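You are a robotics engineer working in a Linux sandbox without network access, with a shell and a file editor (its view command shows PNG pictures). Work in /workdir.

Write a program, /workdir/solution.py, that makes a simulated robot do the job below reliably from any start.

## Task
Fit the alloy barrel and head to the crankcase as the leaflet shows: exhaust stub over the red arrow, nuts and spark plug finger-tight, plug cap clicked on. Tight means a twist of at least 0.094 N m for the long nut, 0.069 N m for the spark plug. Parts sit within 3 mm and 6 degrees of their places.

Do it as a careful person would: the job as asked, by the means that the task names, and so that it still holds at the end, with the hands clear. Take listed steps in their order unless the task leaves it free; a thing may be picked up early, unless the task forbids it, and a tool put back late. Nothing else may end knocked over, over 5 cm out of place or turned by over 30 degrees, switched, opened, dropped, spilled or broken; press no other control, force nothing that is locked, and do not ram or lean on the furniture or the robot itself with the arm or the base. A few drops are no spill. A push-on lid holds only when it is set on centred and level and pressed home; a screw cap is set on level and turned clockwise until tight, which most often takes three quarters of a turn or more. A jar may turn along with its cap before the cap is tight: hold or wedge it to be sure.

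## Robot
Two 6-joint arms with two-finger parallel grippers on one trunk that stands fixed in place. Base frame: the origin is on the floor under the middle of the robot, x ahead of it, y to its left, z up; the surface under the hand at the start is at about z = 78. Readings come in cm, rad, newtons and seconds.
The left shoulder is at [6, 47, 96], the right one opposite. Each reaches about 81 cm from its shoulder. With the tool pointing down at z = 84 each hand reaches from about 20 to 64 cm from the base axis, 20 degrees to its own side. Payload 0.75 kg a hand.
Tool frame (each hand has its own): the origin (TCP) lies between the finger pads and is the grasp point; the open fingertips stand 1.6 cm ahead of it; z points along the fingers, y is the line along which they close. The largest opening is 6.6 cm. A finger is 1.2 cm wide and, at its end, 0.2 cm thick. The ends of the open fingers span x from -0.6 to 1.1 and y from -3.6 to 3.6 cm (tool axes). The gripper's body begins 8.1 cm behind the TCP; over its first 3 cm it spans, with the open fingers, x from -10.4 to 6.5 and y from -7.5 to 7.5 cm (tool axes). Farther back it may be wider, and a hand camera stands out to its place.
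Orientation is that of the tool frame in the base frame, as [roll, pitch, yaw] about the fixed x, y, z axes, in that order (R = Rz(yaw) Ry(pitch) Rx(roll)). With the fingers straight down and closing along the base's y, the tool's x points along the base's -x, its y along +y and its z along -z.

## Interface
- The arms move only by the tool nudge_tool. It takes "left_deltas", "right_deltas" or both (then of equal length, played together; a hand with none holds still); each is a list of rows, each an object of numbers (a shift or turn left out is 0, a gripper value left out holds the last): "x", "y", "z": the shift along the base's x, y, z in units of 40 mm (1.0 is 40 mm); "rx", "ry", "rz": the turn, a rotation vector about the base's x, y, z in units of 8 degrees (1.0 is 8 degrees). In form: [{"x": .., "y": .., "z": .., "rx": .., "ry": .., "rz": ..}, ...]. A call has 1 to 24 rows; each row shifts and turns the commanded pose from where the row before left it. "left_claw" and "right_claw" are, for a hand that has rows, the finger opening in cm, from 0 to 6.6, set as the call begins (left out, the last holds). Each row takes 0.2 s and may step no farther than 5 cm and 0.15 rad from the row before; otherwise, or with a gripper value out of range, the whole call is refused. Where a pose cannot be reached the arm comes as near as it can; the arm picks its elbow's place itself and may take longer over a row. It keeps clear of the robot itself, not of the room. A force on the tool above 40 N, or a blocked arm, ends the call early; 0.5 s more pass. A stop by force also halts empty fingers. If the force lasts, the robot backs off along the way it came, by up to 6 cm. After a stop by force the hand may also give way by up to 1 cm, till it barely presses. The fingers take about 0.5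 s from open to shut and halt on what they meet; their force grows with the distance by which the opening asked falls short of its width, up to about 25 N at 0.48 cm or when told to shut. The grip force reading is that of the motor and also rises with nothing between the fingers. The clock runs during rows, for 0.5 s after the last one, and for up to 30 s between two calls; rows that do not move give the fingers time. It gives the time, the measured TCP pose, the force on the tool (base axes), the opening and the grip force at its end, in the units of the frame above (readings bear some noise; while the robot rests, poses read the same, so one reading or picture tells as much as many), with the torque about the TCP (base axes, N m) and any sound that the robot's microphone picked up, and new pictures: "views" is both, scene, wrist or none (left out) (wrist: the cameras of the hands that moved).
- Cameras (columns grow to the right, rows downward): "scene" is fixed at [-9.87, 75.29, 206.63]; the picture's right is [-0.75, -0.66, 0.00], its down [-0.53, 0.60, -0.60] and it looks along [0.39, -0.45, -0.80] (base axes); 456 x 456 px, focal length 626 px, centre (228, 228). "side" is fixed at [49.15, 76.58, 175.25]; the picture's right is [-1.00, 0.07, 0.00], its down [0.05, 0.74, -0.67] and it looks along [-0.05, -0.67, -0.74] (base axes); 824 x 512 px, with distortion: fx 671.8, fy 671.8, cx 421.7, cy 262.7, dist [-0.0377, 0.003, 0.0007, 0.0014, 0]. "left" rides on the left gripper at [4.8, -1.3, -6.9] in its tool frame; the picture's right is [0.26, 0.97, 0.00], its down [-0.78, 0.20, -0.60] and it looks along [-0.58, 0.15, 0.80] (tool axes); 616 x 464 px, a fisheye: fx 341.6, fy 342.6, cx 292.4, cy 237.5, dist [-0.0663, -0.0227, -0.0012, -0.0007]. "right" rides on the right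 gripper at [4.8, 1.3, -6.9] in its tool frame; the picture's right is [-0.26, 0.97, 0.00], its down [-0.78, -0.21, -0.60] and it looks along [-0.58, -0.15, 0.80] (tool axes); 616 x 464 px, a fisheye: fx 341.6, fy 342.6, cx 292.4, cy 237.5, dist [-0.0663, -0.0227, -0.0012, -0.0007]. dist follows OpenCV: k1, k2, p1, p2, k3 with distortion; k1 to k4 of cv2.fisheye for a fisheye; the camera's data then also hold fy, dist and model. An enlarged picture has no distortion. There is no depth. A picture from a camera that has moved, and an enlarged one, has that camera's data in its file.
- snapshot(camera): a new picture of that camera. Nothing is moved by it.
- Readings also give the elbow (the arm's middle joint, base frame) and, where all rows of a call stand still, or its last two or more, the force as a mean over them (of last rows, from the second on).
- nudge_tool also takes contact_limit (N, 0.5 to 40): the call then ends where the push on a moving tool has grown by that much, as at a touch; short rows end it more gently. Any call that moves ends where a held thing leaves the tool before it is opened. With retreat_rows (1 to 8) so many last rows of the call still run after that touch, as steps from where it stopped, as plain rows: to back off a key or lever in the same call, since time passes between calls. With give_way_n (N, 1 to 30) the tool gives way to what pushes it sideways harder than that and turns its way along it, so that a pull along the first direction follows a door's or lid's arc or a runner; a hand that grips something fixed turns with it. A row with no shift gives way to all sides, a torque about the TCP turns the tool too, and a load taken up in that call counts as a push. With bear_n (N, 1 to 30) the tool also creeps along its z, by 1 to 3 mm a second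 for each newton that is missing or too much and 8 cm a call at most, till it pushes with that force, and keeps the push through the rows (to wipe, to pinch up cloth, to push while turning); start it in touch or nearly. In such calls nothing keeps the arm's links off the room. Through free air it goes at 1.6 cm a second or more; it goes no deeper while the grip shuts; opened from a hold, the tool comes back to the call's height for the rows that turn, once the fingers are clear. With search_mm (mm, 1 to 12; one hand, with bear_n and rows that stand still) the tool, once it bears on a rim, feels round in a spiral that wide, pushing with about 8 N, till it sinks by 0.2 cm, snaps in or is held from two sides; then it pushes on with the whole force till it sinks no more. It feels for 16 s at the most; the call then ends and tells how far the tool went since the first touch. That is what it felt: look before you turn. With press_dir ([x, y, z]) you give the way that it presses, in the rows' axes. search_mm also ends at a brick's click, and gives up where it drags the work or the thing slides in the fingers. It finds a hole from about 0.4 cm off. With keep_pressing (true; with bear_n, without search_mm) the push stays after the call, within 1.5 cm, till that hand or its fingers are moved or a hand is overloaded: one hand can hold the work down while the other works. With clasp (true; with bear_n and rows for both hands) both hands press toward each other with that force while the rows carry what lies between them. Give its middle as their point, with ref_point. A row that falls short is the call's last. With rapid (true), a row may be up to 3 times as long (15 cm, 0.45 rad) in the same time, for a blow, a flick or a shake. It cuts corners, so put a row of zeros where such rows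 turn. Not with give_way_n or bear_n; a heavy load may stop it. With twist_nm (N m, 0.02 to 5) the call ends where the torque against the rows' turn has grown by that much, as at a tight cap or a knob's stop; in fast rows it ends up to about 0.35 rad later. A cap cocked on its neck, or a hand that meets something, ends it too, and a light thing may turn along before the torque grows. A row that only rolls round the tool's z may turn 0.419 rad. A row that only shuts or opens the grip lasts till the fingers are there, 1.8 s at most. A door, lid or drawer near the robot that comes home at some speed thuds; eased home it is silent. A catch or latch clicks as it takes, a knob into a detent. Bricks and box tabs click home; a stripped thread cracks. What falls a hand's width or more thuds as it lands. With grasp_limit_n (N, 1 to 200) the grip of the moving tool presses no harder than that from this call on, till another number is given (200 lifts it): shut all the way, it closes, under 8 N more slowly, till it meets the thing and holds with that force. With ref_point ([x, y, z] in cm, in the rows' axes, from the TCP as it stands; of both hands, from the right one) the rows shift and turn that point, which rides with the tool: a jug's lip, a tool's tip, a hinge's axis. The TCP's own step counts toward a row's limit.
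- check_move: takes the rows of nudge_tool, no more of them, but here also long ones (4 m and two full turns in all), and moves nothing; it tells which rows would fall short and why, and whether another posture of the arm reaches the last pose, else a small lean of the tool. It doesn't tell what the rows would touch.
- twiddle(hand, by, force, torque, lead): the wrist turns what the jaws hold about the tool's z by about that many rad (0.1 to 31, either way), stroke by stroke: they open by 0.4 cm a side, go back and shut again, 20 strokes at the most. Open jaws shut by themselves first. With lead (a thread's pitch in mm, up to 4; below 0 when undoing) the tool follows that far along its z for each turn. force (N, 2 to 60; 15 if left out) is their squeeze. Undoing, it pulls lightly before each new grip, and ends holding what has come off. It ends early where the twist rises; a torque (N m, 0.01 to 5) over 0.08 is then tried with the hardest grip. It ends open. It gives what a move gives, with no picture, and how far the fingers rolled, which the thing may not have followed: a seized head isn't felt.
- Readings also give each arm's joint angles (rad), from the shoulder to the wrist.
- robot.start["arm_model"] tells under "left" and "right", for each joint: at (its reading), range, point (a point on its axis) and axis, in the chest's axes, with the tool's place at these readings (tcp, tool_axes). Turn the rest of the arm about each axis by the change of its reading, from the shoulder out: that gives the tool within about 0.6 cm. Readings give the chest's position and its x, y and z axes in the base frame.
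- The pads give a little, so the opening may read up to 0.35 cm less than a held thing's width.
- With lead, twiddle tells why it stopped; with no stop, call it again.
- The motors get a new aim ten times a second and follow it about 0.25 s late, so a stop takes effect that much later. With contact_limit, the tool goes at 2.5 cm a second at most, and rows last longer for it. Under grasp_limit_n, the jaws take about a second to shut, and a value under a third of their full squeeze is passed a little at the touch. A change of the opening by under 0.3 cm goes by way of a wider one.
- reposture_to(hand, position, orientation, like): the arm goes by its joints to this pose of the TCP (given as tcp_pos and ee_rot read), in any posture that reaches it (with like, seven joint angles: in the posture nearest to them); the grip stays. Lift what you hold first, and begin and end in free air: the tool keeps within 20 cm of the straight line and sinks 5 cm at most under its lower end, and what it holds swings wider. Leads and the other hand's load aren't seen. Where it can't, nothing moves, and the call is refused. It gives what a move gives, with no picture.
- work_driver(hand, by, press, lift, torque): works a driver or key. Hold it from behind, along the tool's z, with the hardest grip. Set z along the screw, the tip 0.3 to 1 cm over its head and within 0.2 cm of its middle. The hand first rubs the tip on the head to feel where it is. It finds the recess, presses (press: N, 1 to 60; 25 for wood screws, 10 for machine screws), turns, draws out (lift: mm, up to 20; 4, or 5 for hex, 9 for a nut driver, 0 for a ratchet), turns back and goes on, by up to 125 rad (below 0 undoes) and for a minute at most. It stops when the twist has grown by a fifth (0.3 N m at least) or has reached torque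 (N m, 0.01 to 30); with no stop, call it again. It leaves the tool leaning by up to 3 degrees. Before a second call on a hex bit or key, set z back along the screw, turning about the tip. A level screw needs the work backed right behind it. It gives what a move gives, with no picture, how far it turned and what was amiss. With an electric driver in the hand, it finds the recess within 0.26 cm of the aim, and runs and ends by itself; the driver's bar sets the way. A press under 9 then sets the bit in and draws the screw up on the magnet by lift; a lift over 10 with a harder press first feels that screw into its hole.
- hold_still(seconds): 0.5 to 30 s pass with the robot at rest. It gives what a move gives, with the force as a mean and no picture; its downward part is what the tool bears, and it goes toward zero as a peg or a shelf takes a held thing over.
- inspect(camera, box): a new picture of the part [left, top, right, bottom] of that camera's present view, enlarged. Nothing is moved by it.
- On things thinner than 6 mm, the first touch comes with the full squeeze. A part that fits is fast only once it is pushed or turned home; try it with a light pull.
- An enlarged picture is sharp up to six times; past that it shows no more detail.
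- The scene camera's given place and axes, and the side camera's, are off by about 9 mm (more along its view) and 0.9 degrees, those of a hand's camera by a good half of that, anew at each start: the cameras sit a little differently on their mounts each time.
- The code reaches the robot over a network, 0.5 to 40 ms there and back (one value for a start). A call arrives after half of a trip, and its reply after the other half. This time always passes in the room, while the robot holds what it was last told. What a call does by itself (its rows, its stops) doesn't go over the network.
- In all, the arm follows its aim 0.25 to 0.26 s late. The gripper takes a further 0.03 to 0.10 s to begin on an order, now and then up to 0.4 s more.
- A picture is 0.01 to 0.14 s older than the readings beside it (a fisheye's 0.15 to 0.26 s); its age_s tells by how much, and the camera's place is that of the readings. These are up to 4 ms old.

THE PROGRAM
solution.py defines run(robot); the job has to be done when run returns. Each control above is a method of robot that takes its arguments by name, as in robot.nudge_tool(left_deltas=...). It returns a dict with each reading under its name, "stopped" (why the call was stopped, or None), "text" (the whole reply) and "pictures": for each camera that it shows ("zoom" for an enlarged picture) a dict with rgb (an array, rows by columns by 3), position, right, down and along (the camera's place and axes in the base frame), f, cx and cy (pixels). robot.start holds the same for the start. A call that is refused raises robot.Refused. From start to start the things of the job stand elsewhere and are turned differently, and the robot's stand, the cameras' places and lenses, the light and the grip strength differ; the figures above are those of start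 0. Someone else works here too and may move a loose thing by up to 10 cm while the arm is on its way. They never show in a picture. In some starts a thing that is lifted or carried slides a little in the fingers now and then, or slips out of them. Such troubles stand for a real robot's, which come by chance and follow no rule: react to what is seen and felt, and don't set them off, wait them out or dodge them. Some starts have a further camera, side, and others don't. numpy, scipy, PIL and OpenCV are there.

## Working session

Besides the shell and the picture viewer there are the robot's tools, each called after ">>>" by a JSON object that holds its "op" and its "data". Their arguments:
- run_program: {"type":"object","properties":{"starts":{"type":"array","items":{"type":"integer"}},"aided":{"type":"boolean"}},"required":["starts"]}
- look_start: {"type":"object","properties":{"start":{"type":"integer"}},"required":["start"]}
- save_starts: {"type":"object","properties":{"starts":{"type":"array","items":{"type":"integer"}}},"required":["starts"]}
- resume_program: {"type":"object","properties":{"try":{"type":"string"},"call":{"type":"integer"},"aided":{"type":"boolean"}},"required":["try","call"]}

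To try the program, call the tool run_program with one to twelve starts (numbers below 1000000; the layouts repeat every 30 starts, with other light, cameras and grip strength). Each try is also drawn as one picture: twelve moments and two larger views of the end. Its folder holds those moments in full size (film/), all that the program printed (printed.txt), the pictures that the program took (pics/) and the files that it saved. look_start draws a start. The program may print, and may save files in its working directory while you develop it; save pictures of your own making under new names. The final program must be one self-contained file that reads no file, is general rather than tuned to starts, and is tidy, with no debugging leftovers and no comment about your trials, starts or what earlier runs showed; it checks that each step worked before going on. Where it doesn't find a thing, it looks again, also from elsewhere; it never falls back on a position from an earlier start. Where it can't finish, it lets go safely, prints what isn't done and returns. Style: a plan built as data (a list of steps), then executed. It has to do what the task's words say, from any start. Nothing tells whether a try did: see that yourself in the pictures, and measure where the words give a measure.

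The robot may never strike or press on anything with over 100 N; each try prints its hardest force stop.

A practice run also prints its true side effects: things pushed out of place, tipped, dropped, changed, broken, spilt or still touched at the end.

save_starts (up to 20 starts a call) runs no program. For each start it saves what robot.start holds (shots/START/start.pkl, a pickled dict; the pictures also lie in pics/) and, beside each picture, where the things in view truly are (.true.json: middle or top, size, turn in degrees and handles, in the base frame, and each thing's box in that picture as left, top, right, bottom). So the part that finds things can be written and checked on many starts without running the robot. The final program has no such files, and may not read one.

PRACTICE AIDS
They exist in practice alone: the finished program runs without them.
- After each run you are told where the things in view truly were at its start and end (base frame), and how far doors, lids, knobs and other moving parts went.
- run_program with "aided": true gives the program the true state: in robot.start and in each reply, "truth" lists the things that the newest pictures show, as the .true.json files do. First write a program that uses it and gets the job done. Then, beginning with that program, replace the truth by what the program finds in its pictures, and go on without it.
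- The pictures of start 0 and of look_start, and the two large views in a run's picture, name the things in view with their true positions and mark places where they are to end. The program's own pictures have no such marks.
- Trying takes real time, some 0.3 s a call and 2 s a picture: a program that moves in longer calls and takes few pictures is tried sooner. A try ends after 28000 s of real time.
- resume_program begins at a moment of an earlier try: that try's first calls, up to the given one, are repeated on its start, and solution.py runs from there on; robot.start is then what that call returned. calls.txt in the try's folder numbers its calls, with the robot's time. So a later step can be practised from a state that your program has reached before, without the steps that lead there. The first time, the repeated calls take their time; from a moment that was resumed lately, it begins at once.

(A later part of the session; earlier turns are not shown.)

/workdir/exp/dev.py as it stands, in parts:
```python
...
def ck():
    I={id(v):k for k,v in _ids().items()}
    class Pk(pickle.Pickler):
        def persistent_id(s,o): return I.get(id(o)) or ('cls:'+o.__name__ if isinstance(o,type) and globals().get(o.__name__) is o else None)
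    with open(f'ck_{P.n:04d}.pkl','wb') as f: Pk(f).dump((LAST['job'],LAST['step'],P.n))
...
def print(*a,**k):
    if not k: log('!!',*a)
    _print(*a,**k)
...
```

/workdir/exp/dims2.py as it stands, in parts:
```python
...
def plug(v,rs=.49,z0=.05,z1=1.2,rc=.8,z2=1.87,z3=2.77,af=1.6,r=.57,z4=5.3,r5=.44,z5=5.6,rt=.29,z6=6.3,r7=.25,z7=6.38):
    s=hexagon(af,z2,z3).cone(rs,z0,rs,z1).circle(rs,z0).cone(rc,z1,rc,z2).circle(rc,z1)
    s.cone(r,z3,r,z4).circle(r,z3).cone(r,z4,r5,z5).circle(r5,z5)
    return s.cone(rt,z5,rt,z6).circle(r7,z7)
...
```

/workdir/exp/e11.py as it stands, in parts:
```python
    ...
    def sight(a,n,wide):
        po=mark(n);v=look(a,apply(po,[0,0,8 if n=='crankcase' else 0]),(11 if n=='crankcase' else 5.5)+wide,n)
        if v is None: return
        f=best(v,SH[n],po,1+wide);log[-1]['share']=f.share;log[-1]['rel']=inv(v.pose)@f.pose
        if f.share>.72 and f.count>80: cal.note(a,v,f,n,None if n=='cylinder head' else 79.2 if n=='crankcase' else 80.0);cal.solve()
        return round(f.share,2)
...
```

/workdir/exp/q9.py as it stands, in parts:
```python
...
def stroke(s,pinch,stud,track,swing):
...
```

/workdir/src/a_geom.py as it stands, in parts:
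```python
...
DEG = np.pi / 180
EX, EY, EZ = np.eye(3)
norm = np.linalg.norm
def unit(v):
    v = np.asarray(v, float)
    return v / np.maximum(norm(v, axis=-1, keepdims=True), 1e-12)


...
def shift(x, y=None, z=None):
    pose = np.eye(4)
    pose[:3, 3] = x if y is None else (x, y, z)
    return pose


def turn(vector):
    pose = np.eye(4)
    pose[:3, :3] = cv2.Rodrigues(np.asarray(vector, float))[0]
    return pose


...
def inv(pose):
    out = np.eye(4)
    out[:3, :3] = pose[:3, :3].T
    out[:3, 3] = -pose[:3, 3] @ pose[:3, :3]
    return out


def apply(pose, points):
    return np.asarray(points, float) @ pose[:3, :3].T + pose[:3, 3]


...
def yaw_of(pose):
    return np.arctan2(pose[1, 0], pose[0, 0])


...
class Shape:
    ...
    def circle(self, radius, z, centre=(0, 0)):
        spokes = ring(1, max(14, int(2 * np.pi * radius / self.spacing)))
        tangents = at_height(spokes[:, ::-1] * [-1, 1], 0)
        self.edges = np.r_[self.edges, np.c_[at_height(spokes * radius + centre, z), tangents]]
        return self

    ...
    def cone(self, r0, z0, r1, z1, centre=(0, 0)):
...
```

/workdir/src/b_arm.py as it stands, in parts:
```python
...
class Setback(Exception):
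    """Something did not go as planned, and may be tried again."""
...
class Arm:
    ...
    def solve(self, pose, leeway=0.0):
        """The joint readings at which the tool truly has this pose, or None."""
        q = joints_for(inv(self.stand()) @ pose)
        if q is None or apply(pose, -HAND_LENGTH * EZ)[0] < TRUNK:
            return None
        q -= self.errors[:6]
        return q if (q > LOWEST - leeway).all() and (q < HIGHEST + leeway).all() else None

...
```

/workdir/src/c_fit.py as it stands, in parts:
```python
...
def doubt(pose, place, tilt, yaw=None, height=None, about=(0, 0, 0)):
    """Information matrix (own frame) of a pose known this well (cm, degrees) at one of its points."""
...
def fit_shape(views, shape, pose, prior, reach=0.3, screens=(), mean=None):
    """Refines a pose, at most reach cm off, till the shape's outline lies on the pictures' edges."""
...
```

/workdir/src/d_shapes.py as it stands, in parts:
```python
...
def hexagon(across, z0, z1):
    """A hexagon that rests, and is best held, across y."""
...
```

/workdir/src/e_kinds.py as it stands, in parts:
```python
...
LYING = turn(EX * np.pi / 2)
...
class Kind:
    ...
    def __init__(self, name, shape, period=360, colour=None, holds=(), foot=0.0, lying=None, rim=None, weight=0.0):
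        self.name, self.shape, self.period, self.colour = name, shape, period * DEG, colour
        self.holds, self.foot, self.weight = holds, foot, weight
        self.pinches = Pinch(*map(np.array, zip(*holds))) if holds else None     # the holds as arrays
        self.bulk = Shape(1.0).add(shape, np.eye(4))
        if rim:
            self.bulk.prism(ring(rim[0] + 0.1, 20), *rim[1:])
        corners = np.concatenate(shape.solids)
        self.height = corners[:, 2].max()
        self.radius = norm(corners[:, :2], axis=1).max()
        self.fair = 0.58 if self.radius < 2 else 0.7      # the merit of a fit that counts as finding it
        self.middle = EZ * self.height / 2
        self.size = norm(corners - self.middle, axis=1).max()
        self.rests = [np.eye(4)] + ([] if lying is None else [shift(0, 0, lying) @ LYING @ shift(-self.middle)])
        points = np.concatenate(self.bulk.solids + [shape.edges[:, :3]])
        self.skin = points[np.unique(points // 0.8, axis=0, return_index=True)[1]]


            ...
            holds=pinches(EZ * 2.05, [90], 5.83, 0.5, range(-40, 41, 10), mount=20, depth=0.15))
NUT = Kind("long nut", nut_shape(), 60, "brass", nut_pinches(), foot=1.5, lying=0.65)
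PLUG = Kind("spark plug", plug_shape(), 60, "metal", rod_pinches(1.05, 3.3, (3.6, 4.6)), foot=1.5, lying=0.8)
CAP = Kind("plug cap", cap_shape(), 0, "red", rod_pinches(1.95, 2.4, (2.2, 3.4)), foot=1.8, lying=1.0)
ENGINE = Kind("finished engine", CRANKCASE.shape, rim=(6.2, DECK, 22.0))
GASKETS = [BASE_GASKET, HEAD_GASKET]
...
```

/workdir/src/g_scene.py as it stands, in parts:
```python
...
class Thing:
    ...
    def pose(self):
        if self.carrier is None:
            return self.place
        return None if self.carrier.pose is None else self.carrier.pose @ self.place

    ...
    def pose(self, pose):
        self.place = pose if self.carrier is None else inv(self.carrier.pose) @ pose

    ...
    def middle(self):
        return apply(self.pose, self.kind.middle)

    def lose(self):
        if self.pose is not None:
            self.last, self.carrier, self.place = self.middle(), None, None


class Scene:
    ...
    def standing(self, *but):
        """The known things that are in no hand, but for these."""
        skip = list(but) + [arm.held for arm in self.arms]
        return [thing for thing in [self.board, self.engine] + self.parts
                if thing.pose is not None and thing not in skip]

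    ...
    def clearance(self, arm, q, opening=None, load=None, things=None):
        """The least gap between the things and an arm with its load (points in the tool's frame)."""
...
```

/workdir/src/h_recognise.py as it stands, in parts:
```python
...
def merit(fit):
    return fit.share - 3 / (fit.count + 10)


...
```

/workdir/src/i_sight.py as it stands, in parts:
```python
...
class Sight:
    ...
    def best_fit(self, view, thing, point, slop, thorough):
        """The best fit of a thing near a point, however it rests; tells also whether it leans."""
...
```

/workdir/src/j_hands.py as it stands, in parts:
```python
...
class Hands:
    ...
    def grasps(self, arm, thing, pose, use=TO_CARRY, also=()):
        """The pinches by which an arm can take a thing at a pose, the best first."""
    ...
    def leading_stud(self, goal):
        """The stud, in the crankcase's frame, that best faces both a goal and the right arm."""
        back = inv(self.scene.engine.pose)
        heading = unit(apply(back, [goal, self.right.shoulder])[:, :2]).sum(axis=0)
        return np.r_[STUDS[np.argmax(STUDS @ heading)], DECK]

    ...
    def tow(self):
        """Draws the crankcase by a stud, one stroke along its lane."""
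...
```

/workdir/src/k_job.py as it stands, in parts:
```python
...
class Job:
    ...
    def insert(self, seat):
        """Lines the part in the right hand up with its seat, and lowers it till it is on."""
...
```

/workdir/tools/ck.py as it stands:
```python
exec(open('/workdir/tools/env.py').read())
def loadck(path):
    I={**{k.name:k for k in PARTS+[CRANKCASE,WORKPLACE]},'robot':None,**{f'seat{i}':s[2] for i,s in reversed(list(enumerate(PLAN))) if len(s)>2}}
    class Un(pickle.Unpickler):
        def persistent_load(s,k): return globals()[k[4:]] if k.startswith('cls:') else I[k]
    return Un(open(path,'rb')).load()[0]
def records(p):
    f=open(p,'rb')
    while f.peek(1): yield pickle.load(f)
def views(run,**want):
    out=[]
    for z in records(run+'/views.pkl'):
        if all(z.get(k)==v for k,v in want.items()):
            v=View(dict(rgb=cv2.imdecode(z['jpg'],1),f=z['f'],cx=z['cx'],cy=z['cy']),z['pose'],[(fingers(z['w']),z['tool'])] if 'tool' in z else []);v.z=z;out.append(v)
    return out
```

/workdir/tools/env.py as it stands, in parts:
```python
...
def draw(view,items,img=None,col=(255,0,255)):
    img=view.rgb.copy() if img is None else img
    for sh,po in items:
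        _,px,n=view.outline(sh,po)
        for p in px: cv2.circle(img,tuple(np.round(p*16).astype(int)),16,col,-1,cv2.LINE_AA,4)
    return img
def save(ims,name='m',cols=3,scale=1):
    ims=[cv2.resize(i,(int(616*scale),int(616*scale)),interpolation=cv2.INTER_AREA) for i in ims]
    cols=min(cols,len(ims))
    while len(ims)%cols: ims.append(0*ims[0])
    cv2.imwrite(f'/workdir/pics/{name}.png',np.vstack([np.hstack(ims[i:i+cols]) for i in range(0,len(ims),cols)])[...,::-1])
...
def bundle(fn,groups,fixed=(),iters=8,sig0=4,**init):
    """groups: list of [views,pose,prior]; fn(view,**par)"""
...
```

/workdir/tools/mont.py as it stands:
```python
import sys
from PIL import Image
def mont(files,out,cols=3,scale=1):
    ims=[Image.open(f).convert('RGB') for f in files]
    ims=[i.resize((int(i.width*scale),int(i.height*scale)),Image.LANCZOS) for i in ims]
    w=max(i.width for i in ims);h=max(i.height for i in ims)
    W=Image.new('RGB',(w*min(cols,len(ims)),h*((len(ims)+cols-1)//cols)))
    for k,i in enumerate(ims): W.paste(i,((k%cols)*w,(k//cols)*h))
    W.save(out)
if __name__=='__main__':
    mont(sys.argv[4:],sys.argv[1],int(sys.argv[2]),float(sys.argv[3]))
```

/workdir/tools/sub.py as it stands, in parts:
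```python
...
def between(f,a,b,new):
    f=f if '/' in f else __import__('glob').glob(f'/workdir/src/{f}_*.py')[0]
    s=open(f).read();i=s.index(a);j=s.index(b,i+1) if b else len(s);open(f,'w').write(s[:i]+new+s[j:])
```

```bash
cd /workdir && export OMP_NUM_THREADS=1 OPENBLAS_NUM_THREADS=1; python3 - <<'E'
import sys;sys.path.insert(0,'tools');from sub import *
between('j','    def tow(self)','    def stroke','''    def tow(self):
        """Draws the crankcase by a stud, one stroke along its lane; if it can be, with one finger
        behind the stud, so that little depends on friction."""
        scene, arm, engine = self.scene, self.right, self.scene.engine
        choice = list(self.grasps(arm, engine, engine.pose))
        for length, behind in ((9, 0.93), (9, 0.83), (5, 0.83), (9, 0.65), (9, 0), (5, 0), (3, 0)):
            poses = self.lane[:length + 1]
            stud = self.leading_stud(poses[-1][:3, 3])
            track = np.array([apply(pose, stud) - apply(poses[0], stud) for pose in poses[1:]])
            for pinch in choice:
                grasp = engine.pose @ pinch.pose
                if norm(pinch.pose[:2, 3] - stud[:2]) < 2 and abs(grasp[:3, 1] @ unit(track[-1])) >= behind and all(
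                        q is not None and scene.clearance(arm, q, things=scene.standing(engine)) > 0.5
                        for q in (arm.solve(shift(way) @ grasp) for way in track)):
                    return self.stroke(pinch, stud, track, yaw_of(poses[-1] @ inv(poses[0])))
        raise Setback("no stud of the crankcase can be reached")

''')
E
grep -n "!!\|STEP 19" runs/046_start474/log.txt | cut -c1-120;  sed -n '/STEP 19/,/has to be taken/p' runs/046_start474/log.txt | grep -v "settle True" | sed -E 's/ z\[[^]]*\]//' | cut -c1-200 | head -50
```

```text
431:[1077 1402s] STEP 19 screw the spark plug in cpu 76
473:[1174 1521s] !! Setback in 'screw the spark plug in': the right arm was at the end of its reach
508:[1247 1627s] !! Setback in 'screw the spark plug in': the spark plug is not where it was
521:[1272 1661s] !! Setback in 'screw the spark plug in': the fingers do not get down round the spark plug
527:[1282 1682s] !! Setback in 'screw the spark plug in': the spark plug has to be taken in another way
[1077 1402s] STEP 19 screw the spark plug in cpu 76
[1077 1402s]  PICK left spark plug [50.46 19.43 81.15] y38.5 t0.0 lean 7 use 1 cost 0.2
[1082 1409s]    refit l spark plug m0.96 n214  d [ 0.27  0.04 -0.02] [ 0.1 -0.3  1. ] [50.73 19.47 81.13] y39.5 t0.3 | true [51.3, 19.6, 81.2] y129.0 t0 
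[1090 1417s]    sink left -0.07 moved [ 0.06 -0.03 -3.18] [-0.1 -0.2  0.1] F [ 1.5 -0.6  2.6]
[1095 1422s]    grip l spark plug m0.86 n122  d [-0.05 -0.04 -0.1 ] [ 0.3  0.1 -1.3] [50.64 19.5  86.63] y40.4 t0.8 | true [51.2, 19.7, 86.7] y129.0 t1 w0.93
[1099 1430s]    grip l spark plug m0.86 n122  d [ 0.07  0.02 -0.05] [-0.4 -0.1  1.3] [37.43 -5.24 85.68] y-151.1 t0.7 | true [38.2, -5.2, 85.9] y-61.0 t1 w0.93
[1103 1434s]    sink left -0.03 moved [-0.07 -0.03 -1.54] [ 0.1 -0.  -0. ] F [ 2.1 -5.1  5.3]
[1103 1434s]  RELEASE spark plug [37.18 -5.32 82.18] y-150.0 t0.2 w 0.93 F [ 2.1 -5.1  5.3]
[1107 1438s]    refit l spark plug m0.27 n66 BAD d [-1.15 -0.    0.01] [-1.3  0.2 16.5] [36.05 -5.24 82.37] y-133.5 t1.3 | true [34.5, -3.3, 80.0] y-141.0 t95 
[1107 1438s]    examine l spark plug m0.49 n80 False [35.42 -4.61 82.46] y178.4 t19.1 | true [34.5, -3.3, 80.0] y-141.0 t95
[1112 1450s]   sweep r [ 36.39 -12.97  79.2 ] ['spark plug']
[1113 1450s]    examine r spark plug m0.45 n108 False [34.38 -6.34 81.66] y15.7 t47.6 | true [34.5, -3.3, 80.0] y-141.0 t95
[1116 1453s]    examine r spark plug m0.39 n91 False [33.79 -3.19 79.99] y-147.8 t91.0 | true [34.5, -3.3, 80.0] y-141.0 t95
[1120 1460s]   sweep l [37.05 15.17 79.2 ] ['spark plug']
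[1121 1460s]    examine l spark plug m0.57 n141 False [33.84 -3.25 79.98] y-150.4 t92.4 | true [34.5, -3.3, 80.0] y-141.0 t95
[1125 1465s]    examine r spark plug m0.45 n105 False [33.79 -3.2  79.98] y-147.4 t89.3 | true [34.5, -3.3, 80.0] y-141.0 t95
[1128 1469s]   sweep r [ 51.52 -31.03  79.2 ] ['spark plug']
[1129 1469s]    examine r spark plug m0.43 n91 False [34.14 -4.21 79.98] y-149.3 t91.5 | true [34.5, -3.3, 80.0] y-141.0 t95
[1132 1472s]   sweep r [ 35.93 -34.7   79.2 ] ['spark plug']
[1133 1472s]    examine r spark plug m0.25 n73 False [ 26.61 -16.43  79.25] y89.9 t106.9 | true [34.5, -3.3, 80.0] y-141.0 t95
[1134 1472s]    examine r spark plug m0.26 n74 False [ 26.59 -18.87  79.26] y89.8 t107.0 | true [34.5, -3.3, 80.0] y-141.0 t95
[1135 1472s]    examine r spark plug m0.25 n73 False [ 26.55 -20.78  79.2 ] y89.8 t107.0 | true [34.5, -3.3, 80.0] y-141.0 t95
[1138 1477s]   sweep r [ 46.11 -23.08  79.2 ] ['spark plug']
[1139 1477s]    examine r spark plug m0.51 n96 False [33.78 -3.23 80.01] y-147.6 t89.5 | true [34.5, -3.3, 80.0] y-141.0 t95
[1142 1480s]    examine r spark plug m0.57 n115 False [33.82 -3.34 80.08] y-154.7 t94.9 | true [34.5, -3.3, 80.0] y-141.0 t95
[1146 1487s]   sweep l [52.08 16.58 79.2 ] ['spark plug']
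[1147 1487s]    examine l spark plug m0.37 n98 False [58.17 27.52 78.78] y-163.7 t90.1 | true [34.5, -3.3, 80.0] y-141.0 t95
[1151 1492s]   sweep r [ 45.27 -33.57  79.2 ] ['spark plug']
[1154 1495s]   sweep r [ 43.41 -22.09  79.2 ] ['spark plug']
[1155 1495s]    examine r spark plug m0.45 n96 False [33.71 -3.18 79.97] y-148.2 t89.8 | true [34.5, -3.3, 80.0] y-141.0 t95
[1158 1500s]   sweep r [ 35.75 -52.1   79.2 ] ['spark plug']
[1159 1500s]    examine r spark plug m0.11 n38 False [ 25.53 -56.53  78.8 ] y-1.4 t89.9 | true [34.5, -3.3, 80.0] y-141.0 t95
[1160 1500s]    examine r spark plug m0.12 n40 False [ 25.49 -61.91  78.8 ] y-1.3 t89.6 | true [34.5, -3.3, 80.0] y-141.0 t95
[1163 1503s]   sweep r [ 54.18 -52.3   79.2 ] ['spark plug']
[1167 1509s]   sweep l [30.99 23.39 79.2 ] ['spark plug']
[1168 1509s]    examine l spark plug m0.59 n149 True [33.88 -3.32 79.99] y-150.9 t91.5 | true [34.5, -3.3, 80.0] y-141.0 t95
[1168 1509s]  PICK right spark plug [33.88 -3.32 80.  ] y-150.9 t90.0 lean 45 use 1 cost 2.8
[1173 1519s]    refit r spark plug m0.61 n136  d [-0.1   0.12 -0.41] [-0.9  0.1  1.6] [33.78 -3.2  79.59] y-149.3 t90.8 | true [34.5, -3.3, 80.0] y-141.0 t95 
[1173 1519s]    examine r spark plug m0.52 n120 False [33.71 -3.14 79.81] y-149.5 t89.9 | true [34.5, -3.3, 80.0] y-141.0 t95
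[1174 1521s]   nudge_tool {} right hand out of reach, approached as far as the arm can: row 2 (row 2: the arm would meet the robot's body; short by 0.9 cm and 0.017 rad)
[1174 1521s] !! Setback in 'screw the spark plug in': the right arm was at the end of its reach
[1174 1521s]  RECOVER
[1181 1530s]    refit r crankcase m0.72 n820  d [-0.09 -0.05  0.18] [-0.  -0.2  0. ] [ 46.11 -24.69  89.31] y-121.5 t0.4 | true [46.8, -24.8, 89.2] y-121.0 t0 
[1181 1530s]  PICK right spark plug [33.78 -3.2  79.59] y-149.3 t90.8 lean 1 use 0 cost 4.0
[1185 1542s]    refit r spark plug m0.55 n116  d [-0.06 -0.24  0.9 ] [  3.3 -25.2  -2. ] [33.72 -3.43 80.49] y-149.3 t100.1 | true [34.5, -3.3, 80.0] y-141.0 t95 
[1185 1542s]    examine r spark plug m0.41 n106 False [34.83 -5.16 80.04] y30.9 t89.5 | true [34.5, -3.3, 80.0] y-141.0 t95
[1190 1548s]    sink left -0.01 moved [-0.1  -0.22 -1.67] [-0.  -0.2  0.2] F [ 3.7  8.2 -3.3]
[1194 1552s]    grip r spark plug m0.47 n90 BAD d [-0.13  0.    0.55] [ 7.7 10.4 -9.1] [33.58 -3.3  84.48] y177.2 t96.1 | true [34.1, -3.3, 84.7] y176.0 t85 w1.51
[1198 1561s]    grip r spark plug m0.63 n114  d [-0.35 -0.08  0.92] [  7.8  -0.1 -11.8] [ 36.87 -36.92  82.5 ] y-100.7 t91.1 | true [37.6, -37.1, 82.9] y-101.0 t88 w1.51
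[1202 1573s]    grip r spark plug m0.66 n114  d [-0.01  0.06 -0.12] [ 0.1 -4.7 -1.7] [ 37.15 -37.35  83.41] y-31.7 t84.8 | true [37.9, -37.2, 83.7] y-33.0 t86 w1.5
```

```bash
cd /workdir && R=runs/046_start474; python3 tools/mont.py /tmp/m.png 3 0.7 $R/o_1116.jpg $R/o_1121.jpg $R/o_1125.jpg $R/o_1142.jpg $R/o_1173.jpg $R/o_1194.jpg; grep -n "def plug_shape" -A14 src/d_shapes.py;  sed -n 51,163p src/c_fit.py
```

```text
140:def plug_shape():
141-    shape = hexagon(1.6, 1.87, 2.85).cone(0.49, 0, 0.49, 1.25).cone(0.79, 1.25, 0.79, 1.87).circle(0.79, 1.25)
142-    shape.cone(0.56, 2.85, 0.56, 5.3).circle(0.56, 2.85).cone(0.56, 5.3, 0.45, 5.7).circle(0.45, 5.7)
143-    return shape.cone(0.28, 5.7, 0.28, 6.3).circle(0.25, 6.38)
144-
145-
146-def cap_shape():
147-    shape = Shape(0.12).cone(1.1, 0, 1.1, 0.85).circle(1.1, 0.02).circle(1.1, 0.85)
148-    shape.cone(1.1, 0.85, 0.95, 1.1).circle(0.95, 1.1).cone(0.95, 1.1, 0.95, 4.0)
149-    return shape.cone(0.95, 4.0, 0.5, 4.97).circle(0.5, 4.97)
    def edges_near(self, pixels, normals, reach):
        """Offsets along the normals, and strengths (0 to 1), of the picture's edges nearby."""
        steps = np.arange(-reach - 2, reach + 3)
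        comb = pixels[:, None] + steps[:, None] * normals[:, None]
        side = normals[:, None, ::-1] * [-1.5, 1.5]
        tones = sum(self.sample(self.tones, comb + k * side) for k in (-1, 0, 1)) / 3
        slope = norm(tones[:, 2:] - tones[:, :-2], axis=2) / 2
        before, here, after = slope[:, :-2], slope[:, 1:-1], slope[:, 2:]
        peak = (here > before) & (here >= after) & (here > 1.2)
        offsets = steps[2:-2] + 0.5 * (after - before) / np.maximum(2 * here - before - after, 1e-6)
        return np.where(peak, offsets, 0), peak * here ** 2 / (here ** 2 + 25)

    def slopes(self, scale):
        """For eight directions, how clear an edge across that direction each pixel shows."""
        if scale not in self._slopes:
            small = cv2.resize(self.tones, None, fx=1 / scale, fy=1 / scale,
                               interpolation=cv2.INTER_AREA)
            gx, gy = (cv2.Sobel(small, -1, *d) / 8 for d in ((1, 0), (0, 1)))
            xx, xy, yy = (gx * gx).sum(axis=2), (gx * gy).sum(axis=2), (gy * gy).sum(axis=2)
            power = xx + yy + 1e-6
            angles = np.arange(8, dtype=np.float32)[:, None, None] * np.float32(np.pi / 4)
            agree = (np.cos(angles) * (xx - yy) + np.sin(angles) * 2 * xy) / power
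            self._slopes[scale] = (np.maximum(agree, 0) ** 2 - 0.2) * power / (power + 20) / 0.8
        return self._slopes[scale]

    def best_shift(self, pixels, normals, reach, scale):
        """The shift, within reach pixels, that lays an outline best on edges, and its score."""
        slopes, r = self.slopes(scale), int(np.ceil(reach / scale))
        slopes = np.pad(slopes, ((0, 0), (r, r + 1), (r, r + 1)))
        cells = np.round((pixels + 0.5) / scale - 0.5).astype(int)
        bins = np.round(np.arctan2(normals[:, 1], normals[:, 0]) * 8 / np.pi).astype(int) % 8
        total = np.zeros((2 * r + 1, 2 * r + 1), np.float32)
        for (x, y), k in zip(cells, bins):
            total += slopes[k, y:y + 2 * r + 1, x:x + 2 * r + 1]
        _, score, _, where = cv2.minMaxLoc(total)
        return (np.array(where) - r) * scale, score / max(len(cells), 1)


class Fit:
    """A fitted pose, its information matrix (own frame), and how many edge points agree."""

    def __init__(self, pose, information=None, share=0.0, count=0):
        self.pose, self.information, self.share, self.count = pose, information, share, count


def doubt(pose, place, tilt, yaw=None, height=None, about=(0, 0, 0)):
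    """Information matrix (own frame) of a pose known this well (cm, degrees) at one of its points."""
    spread = np.r_[place, place, place if height is None else height,
                   np.array([tilt, tilt, tilt if yaw is None else yaw]) * DEG]
    to_base = np.kron(np.eye(2), pose[:3, :3])
    to_base[:3, 3:] = pose[:3, :3] @ np.cross(np.eye(3), about).T
    return to_base.T @ np.diag(spread ** -2.0) @ to_base


def slide_onto(view, shape, pose, reach, grain=0.15, level=False, screens=()):
    """Moves a pose across the view, by up to reach cm, to where its outline meets most edges."""
    points, pixels, normals = view.outline(shape, pose, screens)
    if len(points) < 12:
        return pose, 0.0
    middle = apply(pose, points.mean(axis=0))
    per_cm = view.f / max(apply(inv(view.pose), middle)[2], 1)
    step, score = view.best_shift(pixels, normals, min(reach * per_cm, 300),
                                  int(np.clip(round(grain * per_cm), 1, 12)))
    if level:
        moved = view.on_level(view.project(middle) + step, middle[2])[0] - middle
    else:
        moved = view.pose[:3, :2] @ step / per_cm
    return shift(moved) @ pose, score


def edge_rates(view, pose, points, normals):
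    """How far (pixels) each edge point moves along its normal with each of the pose's freedoms."""
    relative = inv(view.pose) @ pose
    local = apply(relative, points)
    depth = local[:, 2:]
    rate = np.c_[normals, -(normals * local[:, :2] / depth).sum(axis=1)] * view.f / depth
    rate = rate @ relative[:3, :3]
    return np.c_[rate, np.cross(points, rate)]


def fit_shape(views, shape, pose, prior, reach=0.3, screens=(), mean=None):
    """Refines a pose, at most reach cm off, till the shape's outline lies on the pictures' edges."""
    mean = pose if mean is None else mean
    fit = Fit(pose)
    for width in (reach, reach / 2, reach / 4, reach / 8, 0):
        rates, offsets, strengths, sigmas = [], [], [], []
        for view in views:
            points, pixels, normals = view.outline(shape, pose, screens)
            if len(points) < 8:
                continue
            rate = edge_rates(view, pose, points, normals)
            sigma = np.clip(max(width / 2, 0.015) * np.median(norm(rate[:, :3], axis=1)), 0.8, 20)
            offset, strength = view.edges_near(pixels, normals, int(2.5 * sigma + 2))
            best = np.argsort(-strength, axis=1)[:, :5]
            rates.append(rate)
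            offsets.append(np.take_along_axis(offset, best, axis=1))
            strengths.append(np.take_along_axis(strength, best, axis=1))
            sigmas.append(np.full((len(points), 1), sigma))
        if not rates:
            return Fit(pose)
        rate, offset, strength, sigma = map(np.concatenate, (rates, offsets, strengths, sigmas))
        step, drift = np.zeros(6), six_of(inv(mean) @ pose)
        for _ in range(6):
            near = np.exp(-0.5 * ((offset - (rate @ step)[:, None]) / sigma) ** 2)
            match = strength * near
            match /= match.sum(axis=1, keepdims=True) + 0.1
            information = rate.T @ (rate * match.sum(axis=1, keepdims=True) / sigma ** 2)
            pull = rate.T @ (match * offset / sigma ** 2).sum(axis=1)
            step = np.linalg.solve(information + prior, pull - prior @ drift)
        pose = pose @ pose_of(step)
        agree = ((near > 0.3) & (strength > 0.12)).any(axis=1)
        fit = Fit(pose, information, agree.mean(), agree.sum())
    return fit
```

View /tmp/m.png

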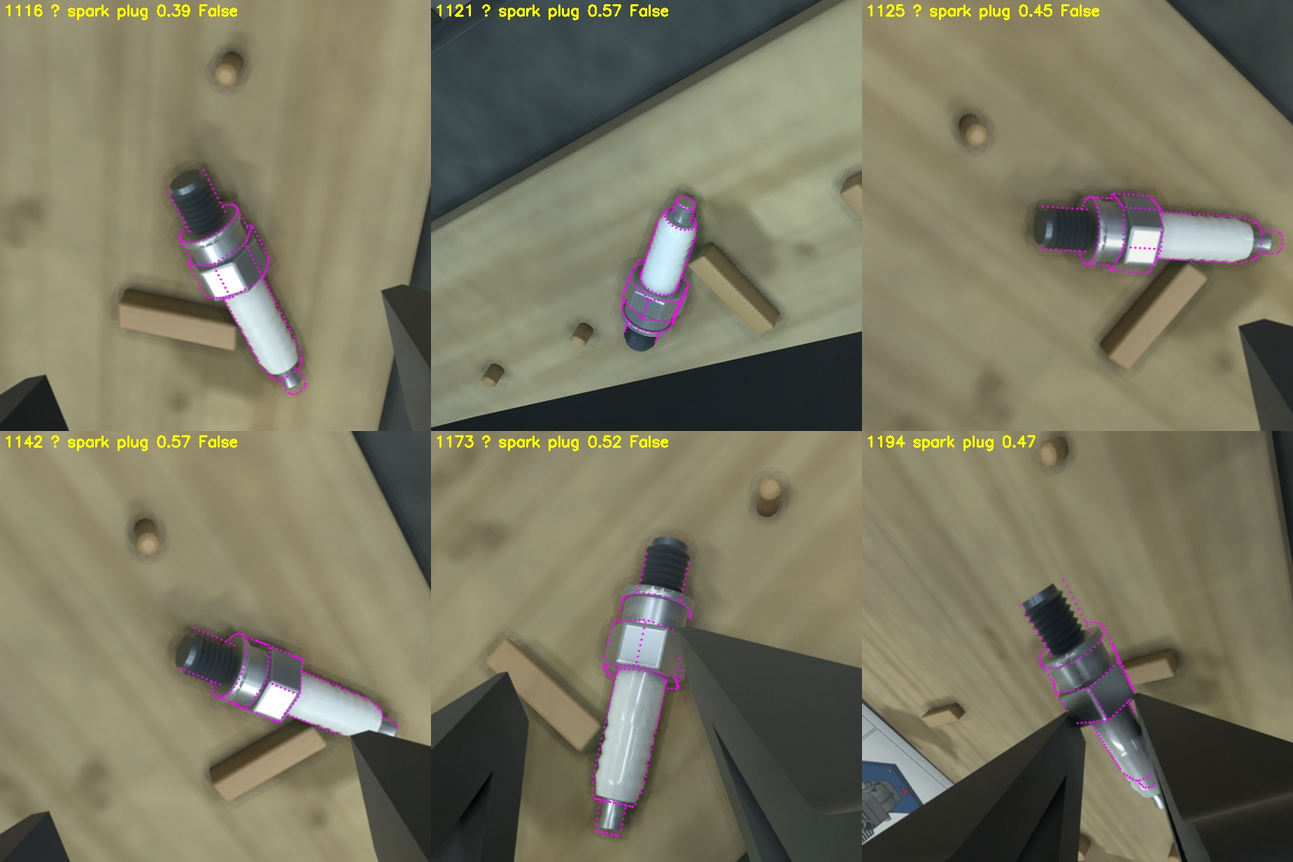

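```bash
cd /workdir && export OMP_NUM_THREADS=1 OPENBLAS_NUM_THREADS=1; python3 - <<'E'
import sys;sys.path.insert(0,'tools');from sub import *
sub('e','[shift(0, 0, lying) @ LYING @ shift(-self.middle)]','[lying @ shift(-self.middle)]')
sub('e','foot=1.5, lying=0.65)','foot=1.5, lying=shift(0, 0, 0.65) @ LYING)')
sub('e',' foot=1.5, lying=0.8)',' foot=1.5,\n            lying=shift(0, 0, 0.77) @ turn(EX * 95 * DEG) @ turn(EZ * 30 * DEG))')
sub('e',' foot=1.8, lying=1.0)',' foot=1.8,\n           lying=shift(0, 0, 1.0) @ LYING)')
E
cat > exp/q10.py <<'E'
exec(open('/workdir/tools/ck.py').read())
R='/workdir/runs/046_start474';job=loadck(R+'/ck_1168.pkl');plug=job.scene.parts[-2];P=plug.middle();plug.lose()
for v in views(R,kind='spark plug'):
    if v.z['n'] in(1113,1116,1121,1125,1129,1139,1142,1155,1168,1173) and v.z['tag'][0]=='?':
        f,l=job.sight.best_fit(v,plug,P+[.5,.3,0],0,False);print(v.z['n'],v.z['tag'],round(merit(f),2),apply(f.pose,PLUG.middle))
E
python3 exp/q10.py; sed -n '/^\[1202 /,/STEP 20/p' runs/046_start474/log.txt | grep -v "settle True\|roll" | sed -E 's/ z\[[^]]*\]//; s/spark plug/P/; s/ d \[[^]]*\] \[[^]]*\]//' | cut -c1-170 | head -56
```

```text
1113 ? spark plug 0.45 False 0.45 [34.08 -4.16 79.98]
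1116 ? spark plug 0.39 False 0.63 [33.86 -3.24 79.94]
1121 ? spark plug 0.57 False 0.76 [33.88 -3.34 79.9 ]
1125 ? spark plug 0.45 False 0.62 [33.87 -3.31 79.95]
1129 ? spark plug 0.43 False 0.72 [33.99 -3.77 79.94]
1139 ? spark plug 0.51 False 0.7 [33.86 -3.31 79.95]
1142 ? spark plug 0.57 False 0.5 [33.84 -3.28 79.97]
1155 ? spark plug 0.45 False 0.63 [33.77 -3.28 79.9 ]
1168 ? spark plug 0.59 True 0.78 [33.89 -3.37 79.92]
1173 ? spark plug 0.52 False 0.63 [33.75 -3.22 79.78]
[1202 1573s]    grip r P m0.66 n114  [ 37.15 -37.35  83.41] y-31.7 t84.8 | true [37.9, -37.2, 83.7] y-33.0 t86 w1.5
[1206 1579s]    sink left -0.02 moved [ 0.03  0.05 -1.38] [-0.1  0.2  0.1] F [0.4 0.7 2.4]
[1206 1579s]  RELEASE P [ 37.42 -37.21  79.85] y-32.5 t90.4 w 1.5 F [0.4 0.7 2.4]
[1210 1582s]    refit r P m0.49 n109 BAD [ 37.1  -36.96  80.06] y-29.5 t89.4 | true [37.7, -36.9, 80.0] y-32.0 t95 
[1210 1582s]    examine r P m0.45 n100 False [ 37.12 -36.96  79.95] y-32.2 t90.9 | true [37.7, -36.9, 80.0] y-32.0 t95
[1213 1588s]   sweep r [ 34.92 -37.5   79.2 ] ['P']
[1214 1588s]    examine r P m0.42 n100 False [ 36.98 -36.95  80.01] y-31.4 t89.9 | true [37.7, -36.9, 80.0] y-32.0 t95
[1215 1588s]    examine r P m0.06 n31 False [ 25.21 -63.64  78.8 ] y175.3 t89.5 | true [37.7, -36.9, 80.0] y-32.0 t95
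[1216 1588s]    examine r P m0.21 n45 False [ 24.22 -68.69  78.8 ] y-77.1 t89.5 | true [37.7, -36.9, 80.0] y-32.0 t95
[1219 1594s]   sweep r [ 47.82 -29.65  79.2 ] ['P']
[1222 1598s]   sweep r [ 35.98 -19.41  79.2 ] ['P']
[1223 1598s]    examine r P m0.43 n101 False [ 36.97 -37.03  80.01] y-31.3 t89.8 | true [37.7, -36.9, 80.0] y-32.0 t95
[1226 1602s]   sweep r [ 46.19 -57.18  79.2 ] ['P']
[1229 1606s]   sweep r [ 44.84 -18.56  79.2 ] ['P']
[1230 1606s]    examine r P m0.48 n111 False [ 36.95 -36.95  80.01] y-37.2 t90.5 | true [37.7, -36.9, 80.0] y-32.0 t95
[1233 1608s]    examine r P m0.44 n114 False [ 36.44 -36.02  81.27] y-40.0 t59.9 | true [37.7, -36.9, 80.0] y-32.0 t95
[1236 1614s]   sweep r [ 48.62 -34.21  79.2 ] ['P']
[1237 1614s]    examine r P m0.47 n109 False [ 37.08 -36.86  80.04] y-31.8 t90.1 | true [37.7, -36.9, 80.0] y-32.0 t95
[1240 1616s]    examine r P m0.38 n100 False [ 37.28 -37.1   80.03] y-37.2 t89.8 | true [37.7, -36.9, 80.0] y-32.0 t95
[1243 1621s]   sweep r [ 45.51 -22.93  79.2 ] ['P']
[1244 1621s]    examine r P m0.63 n140 True [ 36.89 -36.91  79.95] y-32.4 t94.0 | true [37.7, -36.9, 80.0] y-32.0 t95
[1244 1621s]  PICK right P [ 36.89 -36.91  80.  ] y-32.4 t90.0 lean 45 use 1 cost 3.7
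[1247 1627s]    refit r P m0.47 n110 BAD [ 37.13 -36.92  79.65] y-30.8 t90.5 | true [37.7, -36.9, 80.0] y-32.0 t95 
[1247 1627s]    examine r P m0.43 n101 False [ 37.13 -37.01  79.89] y-30.9 t90.1 | true [37.7, -36.9, 80.0] y-32.0 t95
[1247 1627s] !! Setback in 'screw the P in': the spark plug is not where it was
[1247 1627s]  RECOVER
[1252 1636s]    refit r crankcase m0.78 n1147  [ 46.17 -24.71  89.25] y-121.6 t0.4 | true [46.8, -24.8, 89.2] y-121.0 t0 
[1255 1642s]   sweep r [ 35.5  -41.22  79.2 ] ['P']
[1256 1642s]    examine r P m0.45 n119 False [ 36.91 -36.89  80.  ] y-33.6 t91.1 | true [37.7, -36.9, 80.0] y-32.0 t95
[1259 1645s]   sweep r [ 41.21 -18.74  79.2 ] ['P']
[1260 1645s]    examine r P m0.45 n106 False [ 36.95 -37.    79.99] y-35.1 t90.7 | true [37.7, -36.9, 80.0] y-32.0 t95
[1263 1648s]    examine r P m0.64 n150 True [ 36.86 -36.65  80.35] y-34.4 t97.0 | true [37.7, -36.9, 80.0] y-32.0 t95
[1263 1648s]  PICK right P [ 36.86 -36.65  80.35] y-34.4 t97.0 lean 49 use 1 cost 3.5
[1266 1654s]    refit r P m0.58 n105  [ 37.23 -36.97  80.21] y-41.6 t105.0 | true [37.7, -36.9, 80.0] y-32.0 t95 
[1266 1654s]    examine r P m0.51 n109 False [ 37.2  -36.93  79.9 ] y-30.9 t90.2 | true [37.7, -36.9, 80.0] y-32.0 t95
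[1271 1660s]    sink left 1.24 moved [ 0.15 -0.03 -0.72] [ 0.2  1.4 -1. ] F [-5.9  1.2 11.7]
[1272 1661s] !! Setback in 'screw the P in': the fingers do not get down round the spark plug
[1272 1661s]  RECOVER
[1277 1669s]    refit r crankcase m0.83 n1167  [ 46.2  -24.66  89.13] y-121.6 t0.6 | true [46.8, -24.8, 89.2] y-121.0 t0 
[1277 1669s]  PICK right P [ 37.23 -36.97  80.21] y-41.6 t105.0 lean 0 use 0 cost 0.9
[1282 1682s]    refit r P m0.69 n153  [ 37.12 -36.89  80.02] y-34.8 t95.2 | true [37.7, -36.9, 80.0] y-32.0 t95 
[1282 1682s]    examine r P m0.72 n157 True [ 37.18 -36.84  80.19] y-28.1 t96.4 | true [37.7, -36.9, 80.0] y-32.0 t95
[1282 1682s] !! Setback in 'screw the P in': the spark plug has to be taken in another way
[1282 1682s]  RECOVER
[1287 1691s]    refit r crankcase m0.78 n1067  [ 46.11 -24.76  89.2 ] y-121.5 t0.5 | true [46.8, -24.8, 89.2] y-121.0 t0 
[1287 1691s]  PICK right P [ 37.12 -36.89  80.  ] y-32.0 t90.0 lean 45 use 1 cost 3.7
[1291 1702s]    refit r P m0.51 n117  [ 37.11 -36.92  79.68] y-31.0 t91.6 | true [37.7, -36.9, 80.0] y-32.0 t95 
[1291 1702s]    examine r P m0.57 n115 False [ 37.63 -37.19  81.84] y-16.1 t45.9 | true [37.7, -36.9, 80.0] y-32.0 t95
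[1298 1710s]    sink left 0.14 moved [ 0.2   0.12 -1.62] [ 0.4 -0.2 -0.4] F [-4.1  0.5  3.5]
[1302 1713s]    grip r P m0.70 n147  [ 37.1  -36.35  83.54] y6.4 t94.2 | true [37.7, -36.4, 83.8] y9.0 t92 w0.97
[1306 1722s]    grip r P m0.73 n151  [ 36.89 -37.51  85.32] y-120.8 t4.1 | true [37.5, -37.7, 85.3] y-150.0 t3 w0.97
[1311 1728s]    sink left 0.15 moved [ 0.02 -0.05 -1.2 ] [ 0.1 -0.1 -0.2] F [-0.5 -0.8  7.6]
[1311 1728s]  RELEASE P [ 37.36 -37.19  82.38] y-120.4 t0.5 w 0.97 F [-0.5 -0.8  7.6]
[1315 1732s]    refit r P m0.78 n187  [ 37.43 -37.36  82.44] y-119.0 t0.7 | true [38.1, -37.4, 82.4] y-150.0 t0 
[1315 1732s]    examine r P m0.78 n187 True [ 37.42 -37.33  82.42] y0.6 t0.5 | true [38.1, -37.4, 82.4] y-150.0 t0
[1315 1732s]  PICK right P [ 37.43 -37.36  82.35] y-119.0 t0.0 lean 0 use 2 cost 0.0
```

```bash
cd /workdir && export OMP_NUM_THREADS=1 OPENBLAS_NUM_THREADS=1; grep -n "def hexagon" -A8 src/d_shapes.py; cat > exp/q10.py <<'E'
exec(open('/workdir/tools/ck.py').read())
R='/workdir/runs/046_start474';job=loadck(R+'/ck_1168.pkl');plug=job.scene.parts[-2];plug.lose();G=[]
for v in views(R,kind='spark plug'):
    if v.z['n'] in(1116,1121,1125,1129,1139,1155,1168,1173,1210,1214,1223,1230,1237,1244,1256,1260,1282) and v.z['tag'][0]=='?':
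        f,l=job.sight.best_fit(v,plug,apply(v.z['fit'][0],PLUG.middle),0,False);f=fit_shape([v],PLUG.shape,f.pose,doubt(f.pose,.3,2),.15);print(v.z['n'],round(merit(f),2),end='; ');G.append([[v],f.pose,doubt(f.pose,.15,1,3)])
U=[]
for r in sorted(glob.glob('/workdir/runs/045_*')):
    for v in views(r,kind='spark plug'):
        if float(v.z['tag'].split('plug ')[1].split()[0])>.65: U.append([[v],v.z['fit'][0],doubt(v.z['fit'][0],.1,1,3)])
U=U[::3];print(len(U))
def ps(v,hx=1.6,a=1.87,b=2.85,tr=.49,c=1.25,cr=.79,ir=.56,ir2=.56,d=5.3,e=5.7,er=.45,nr=.28,top=6.38,tp=.25,t0=0.0,tr0=.42):
    s=hexagon(hx,a,b).cone(tr,.1,tr,c).cone(cr,c,cr,a).circle(cr,c).circle(tr0,t0)
    s.cone(ir,b,ir2,d).circle(ir,b).cone(ir2,d,er,e).circle(er,e)
    return s.cone(nr,e,nr,6.3).circle(tp,top)
def score(sh,G): return np.array([merit(fit_shape(v,sh,p,doubt(p,.4,1,5,.05),.1)) for v,p,_ in G])
for g in(G,U): print(np.percentile(score(PLUG.shape,g),[0,10,50,90]))
par,_=bundle(ps,G+U,sig0=3)
for g in(G,U): print(np.percentile(score(ps(None,**par),g),[0,10,50,90]))
save([draw(v[0],[(ps(None,**par),p)]) for v,p,_ in (G[0],G[2],G[9])],scale=.8)
E
python3 exp/q10.py
```

```text
65:def hexagon(across, z0, z1):
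66-    """A hexagon that rests, and is best held, across y."""
67-    corners = ring(across / 3 ** 0.5, 6, start=np.pi / 6)
68-    shape = Shape(0.12).loop(corners, z0).loop(corners, z1).prism(corners, z0, z1)
69-    for corner in corners:
70-        shape.line([*corner, z0], [*corner, z1])
71-    return shape
72-
73-
1116 0.65; 1121 0.85; 1125 0.63; 1129 0.8; 1139 0.69; 1155 0.72; 1168 0.82; 1173 0.65; 1210 0.72; 1214 0.61; 1223 0.65; 1230 0.65; 1237 0.68; 1244 0.74; 1256 0.58; 1260 0.73; 1282 0.7; 41
[0.6  0.62 0.69 0.81]
[0.74 0.79 0.87 0.97]
ps hx=1.603, a=1.902(±0.02), b=2.830(±0.02), tr=0.477, c=1.194(±0.02), cr=0.773, ir=0.560, ir2=0.554, d=5.239(±0.02), e=5.687(±0.02), er=0.449, nr=0.274, top=6.392(±0.02), tp=0.246, t0=-0.038(±0.02), tr0=0.464 match 0.71
[0.62 0.64 0.7  0.76]
[0.76 0.82 0.89 0.96]
```

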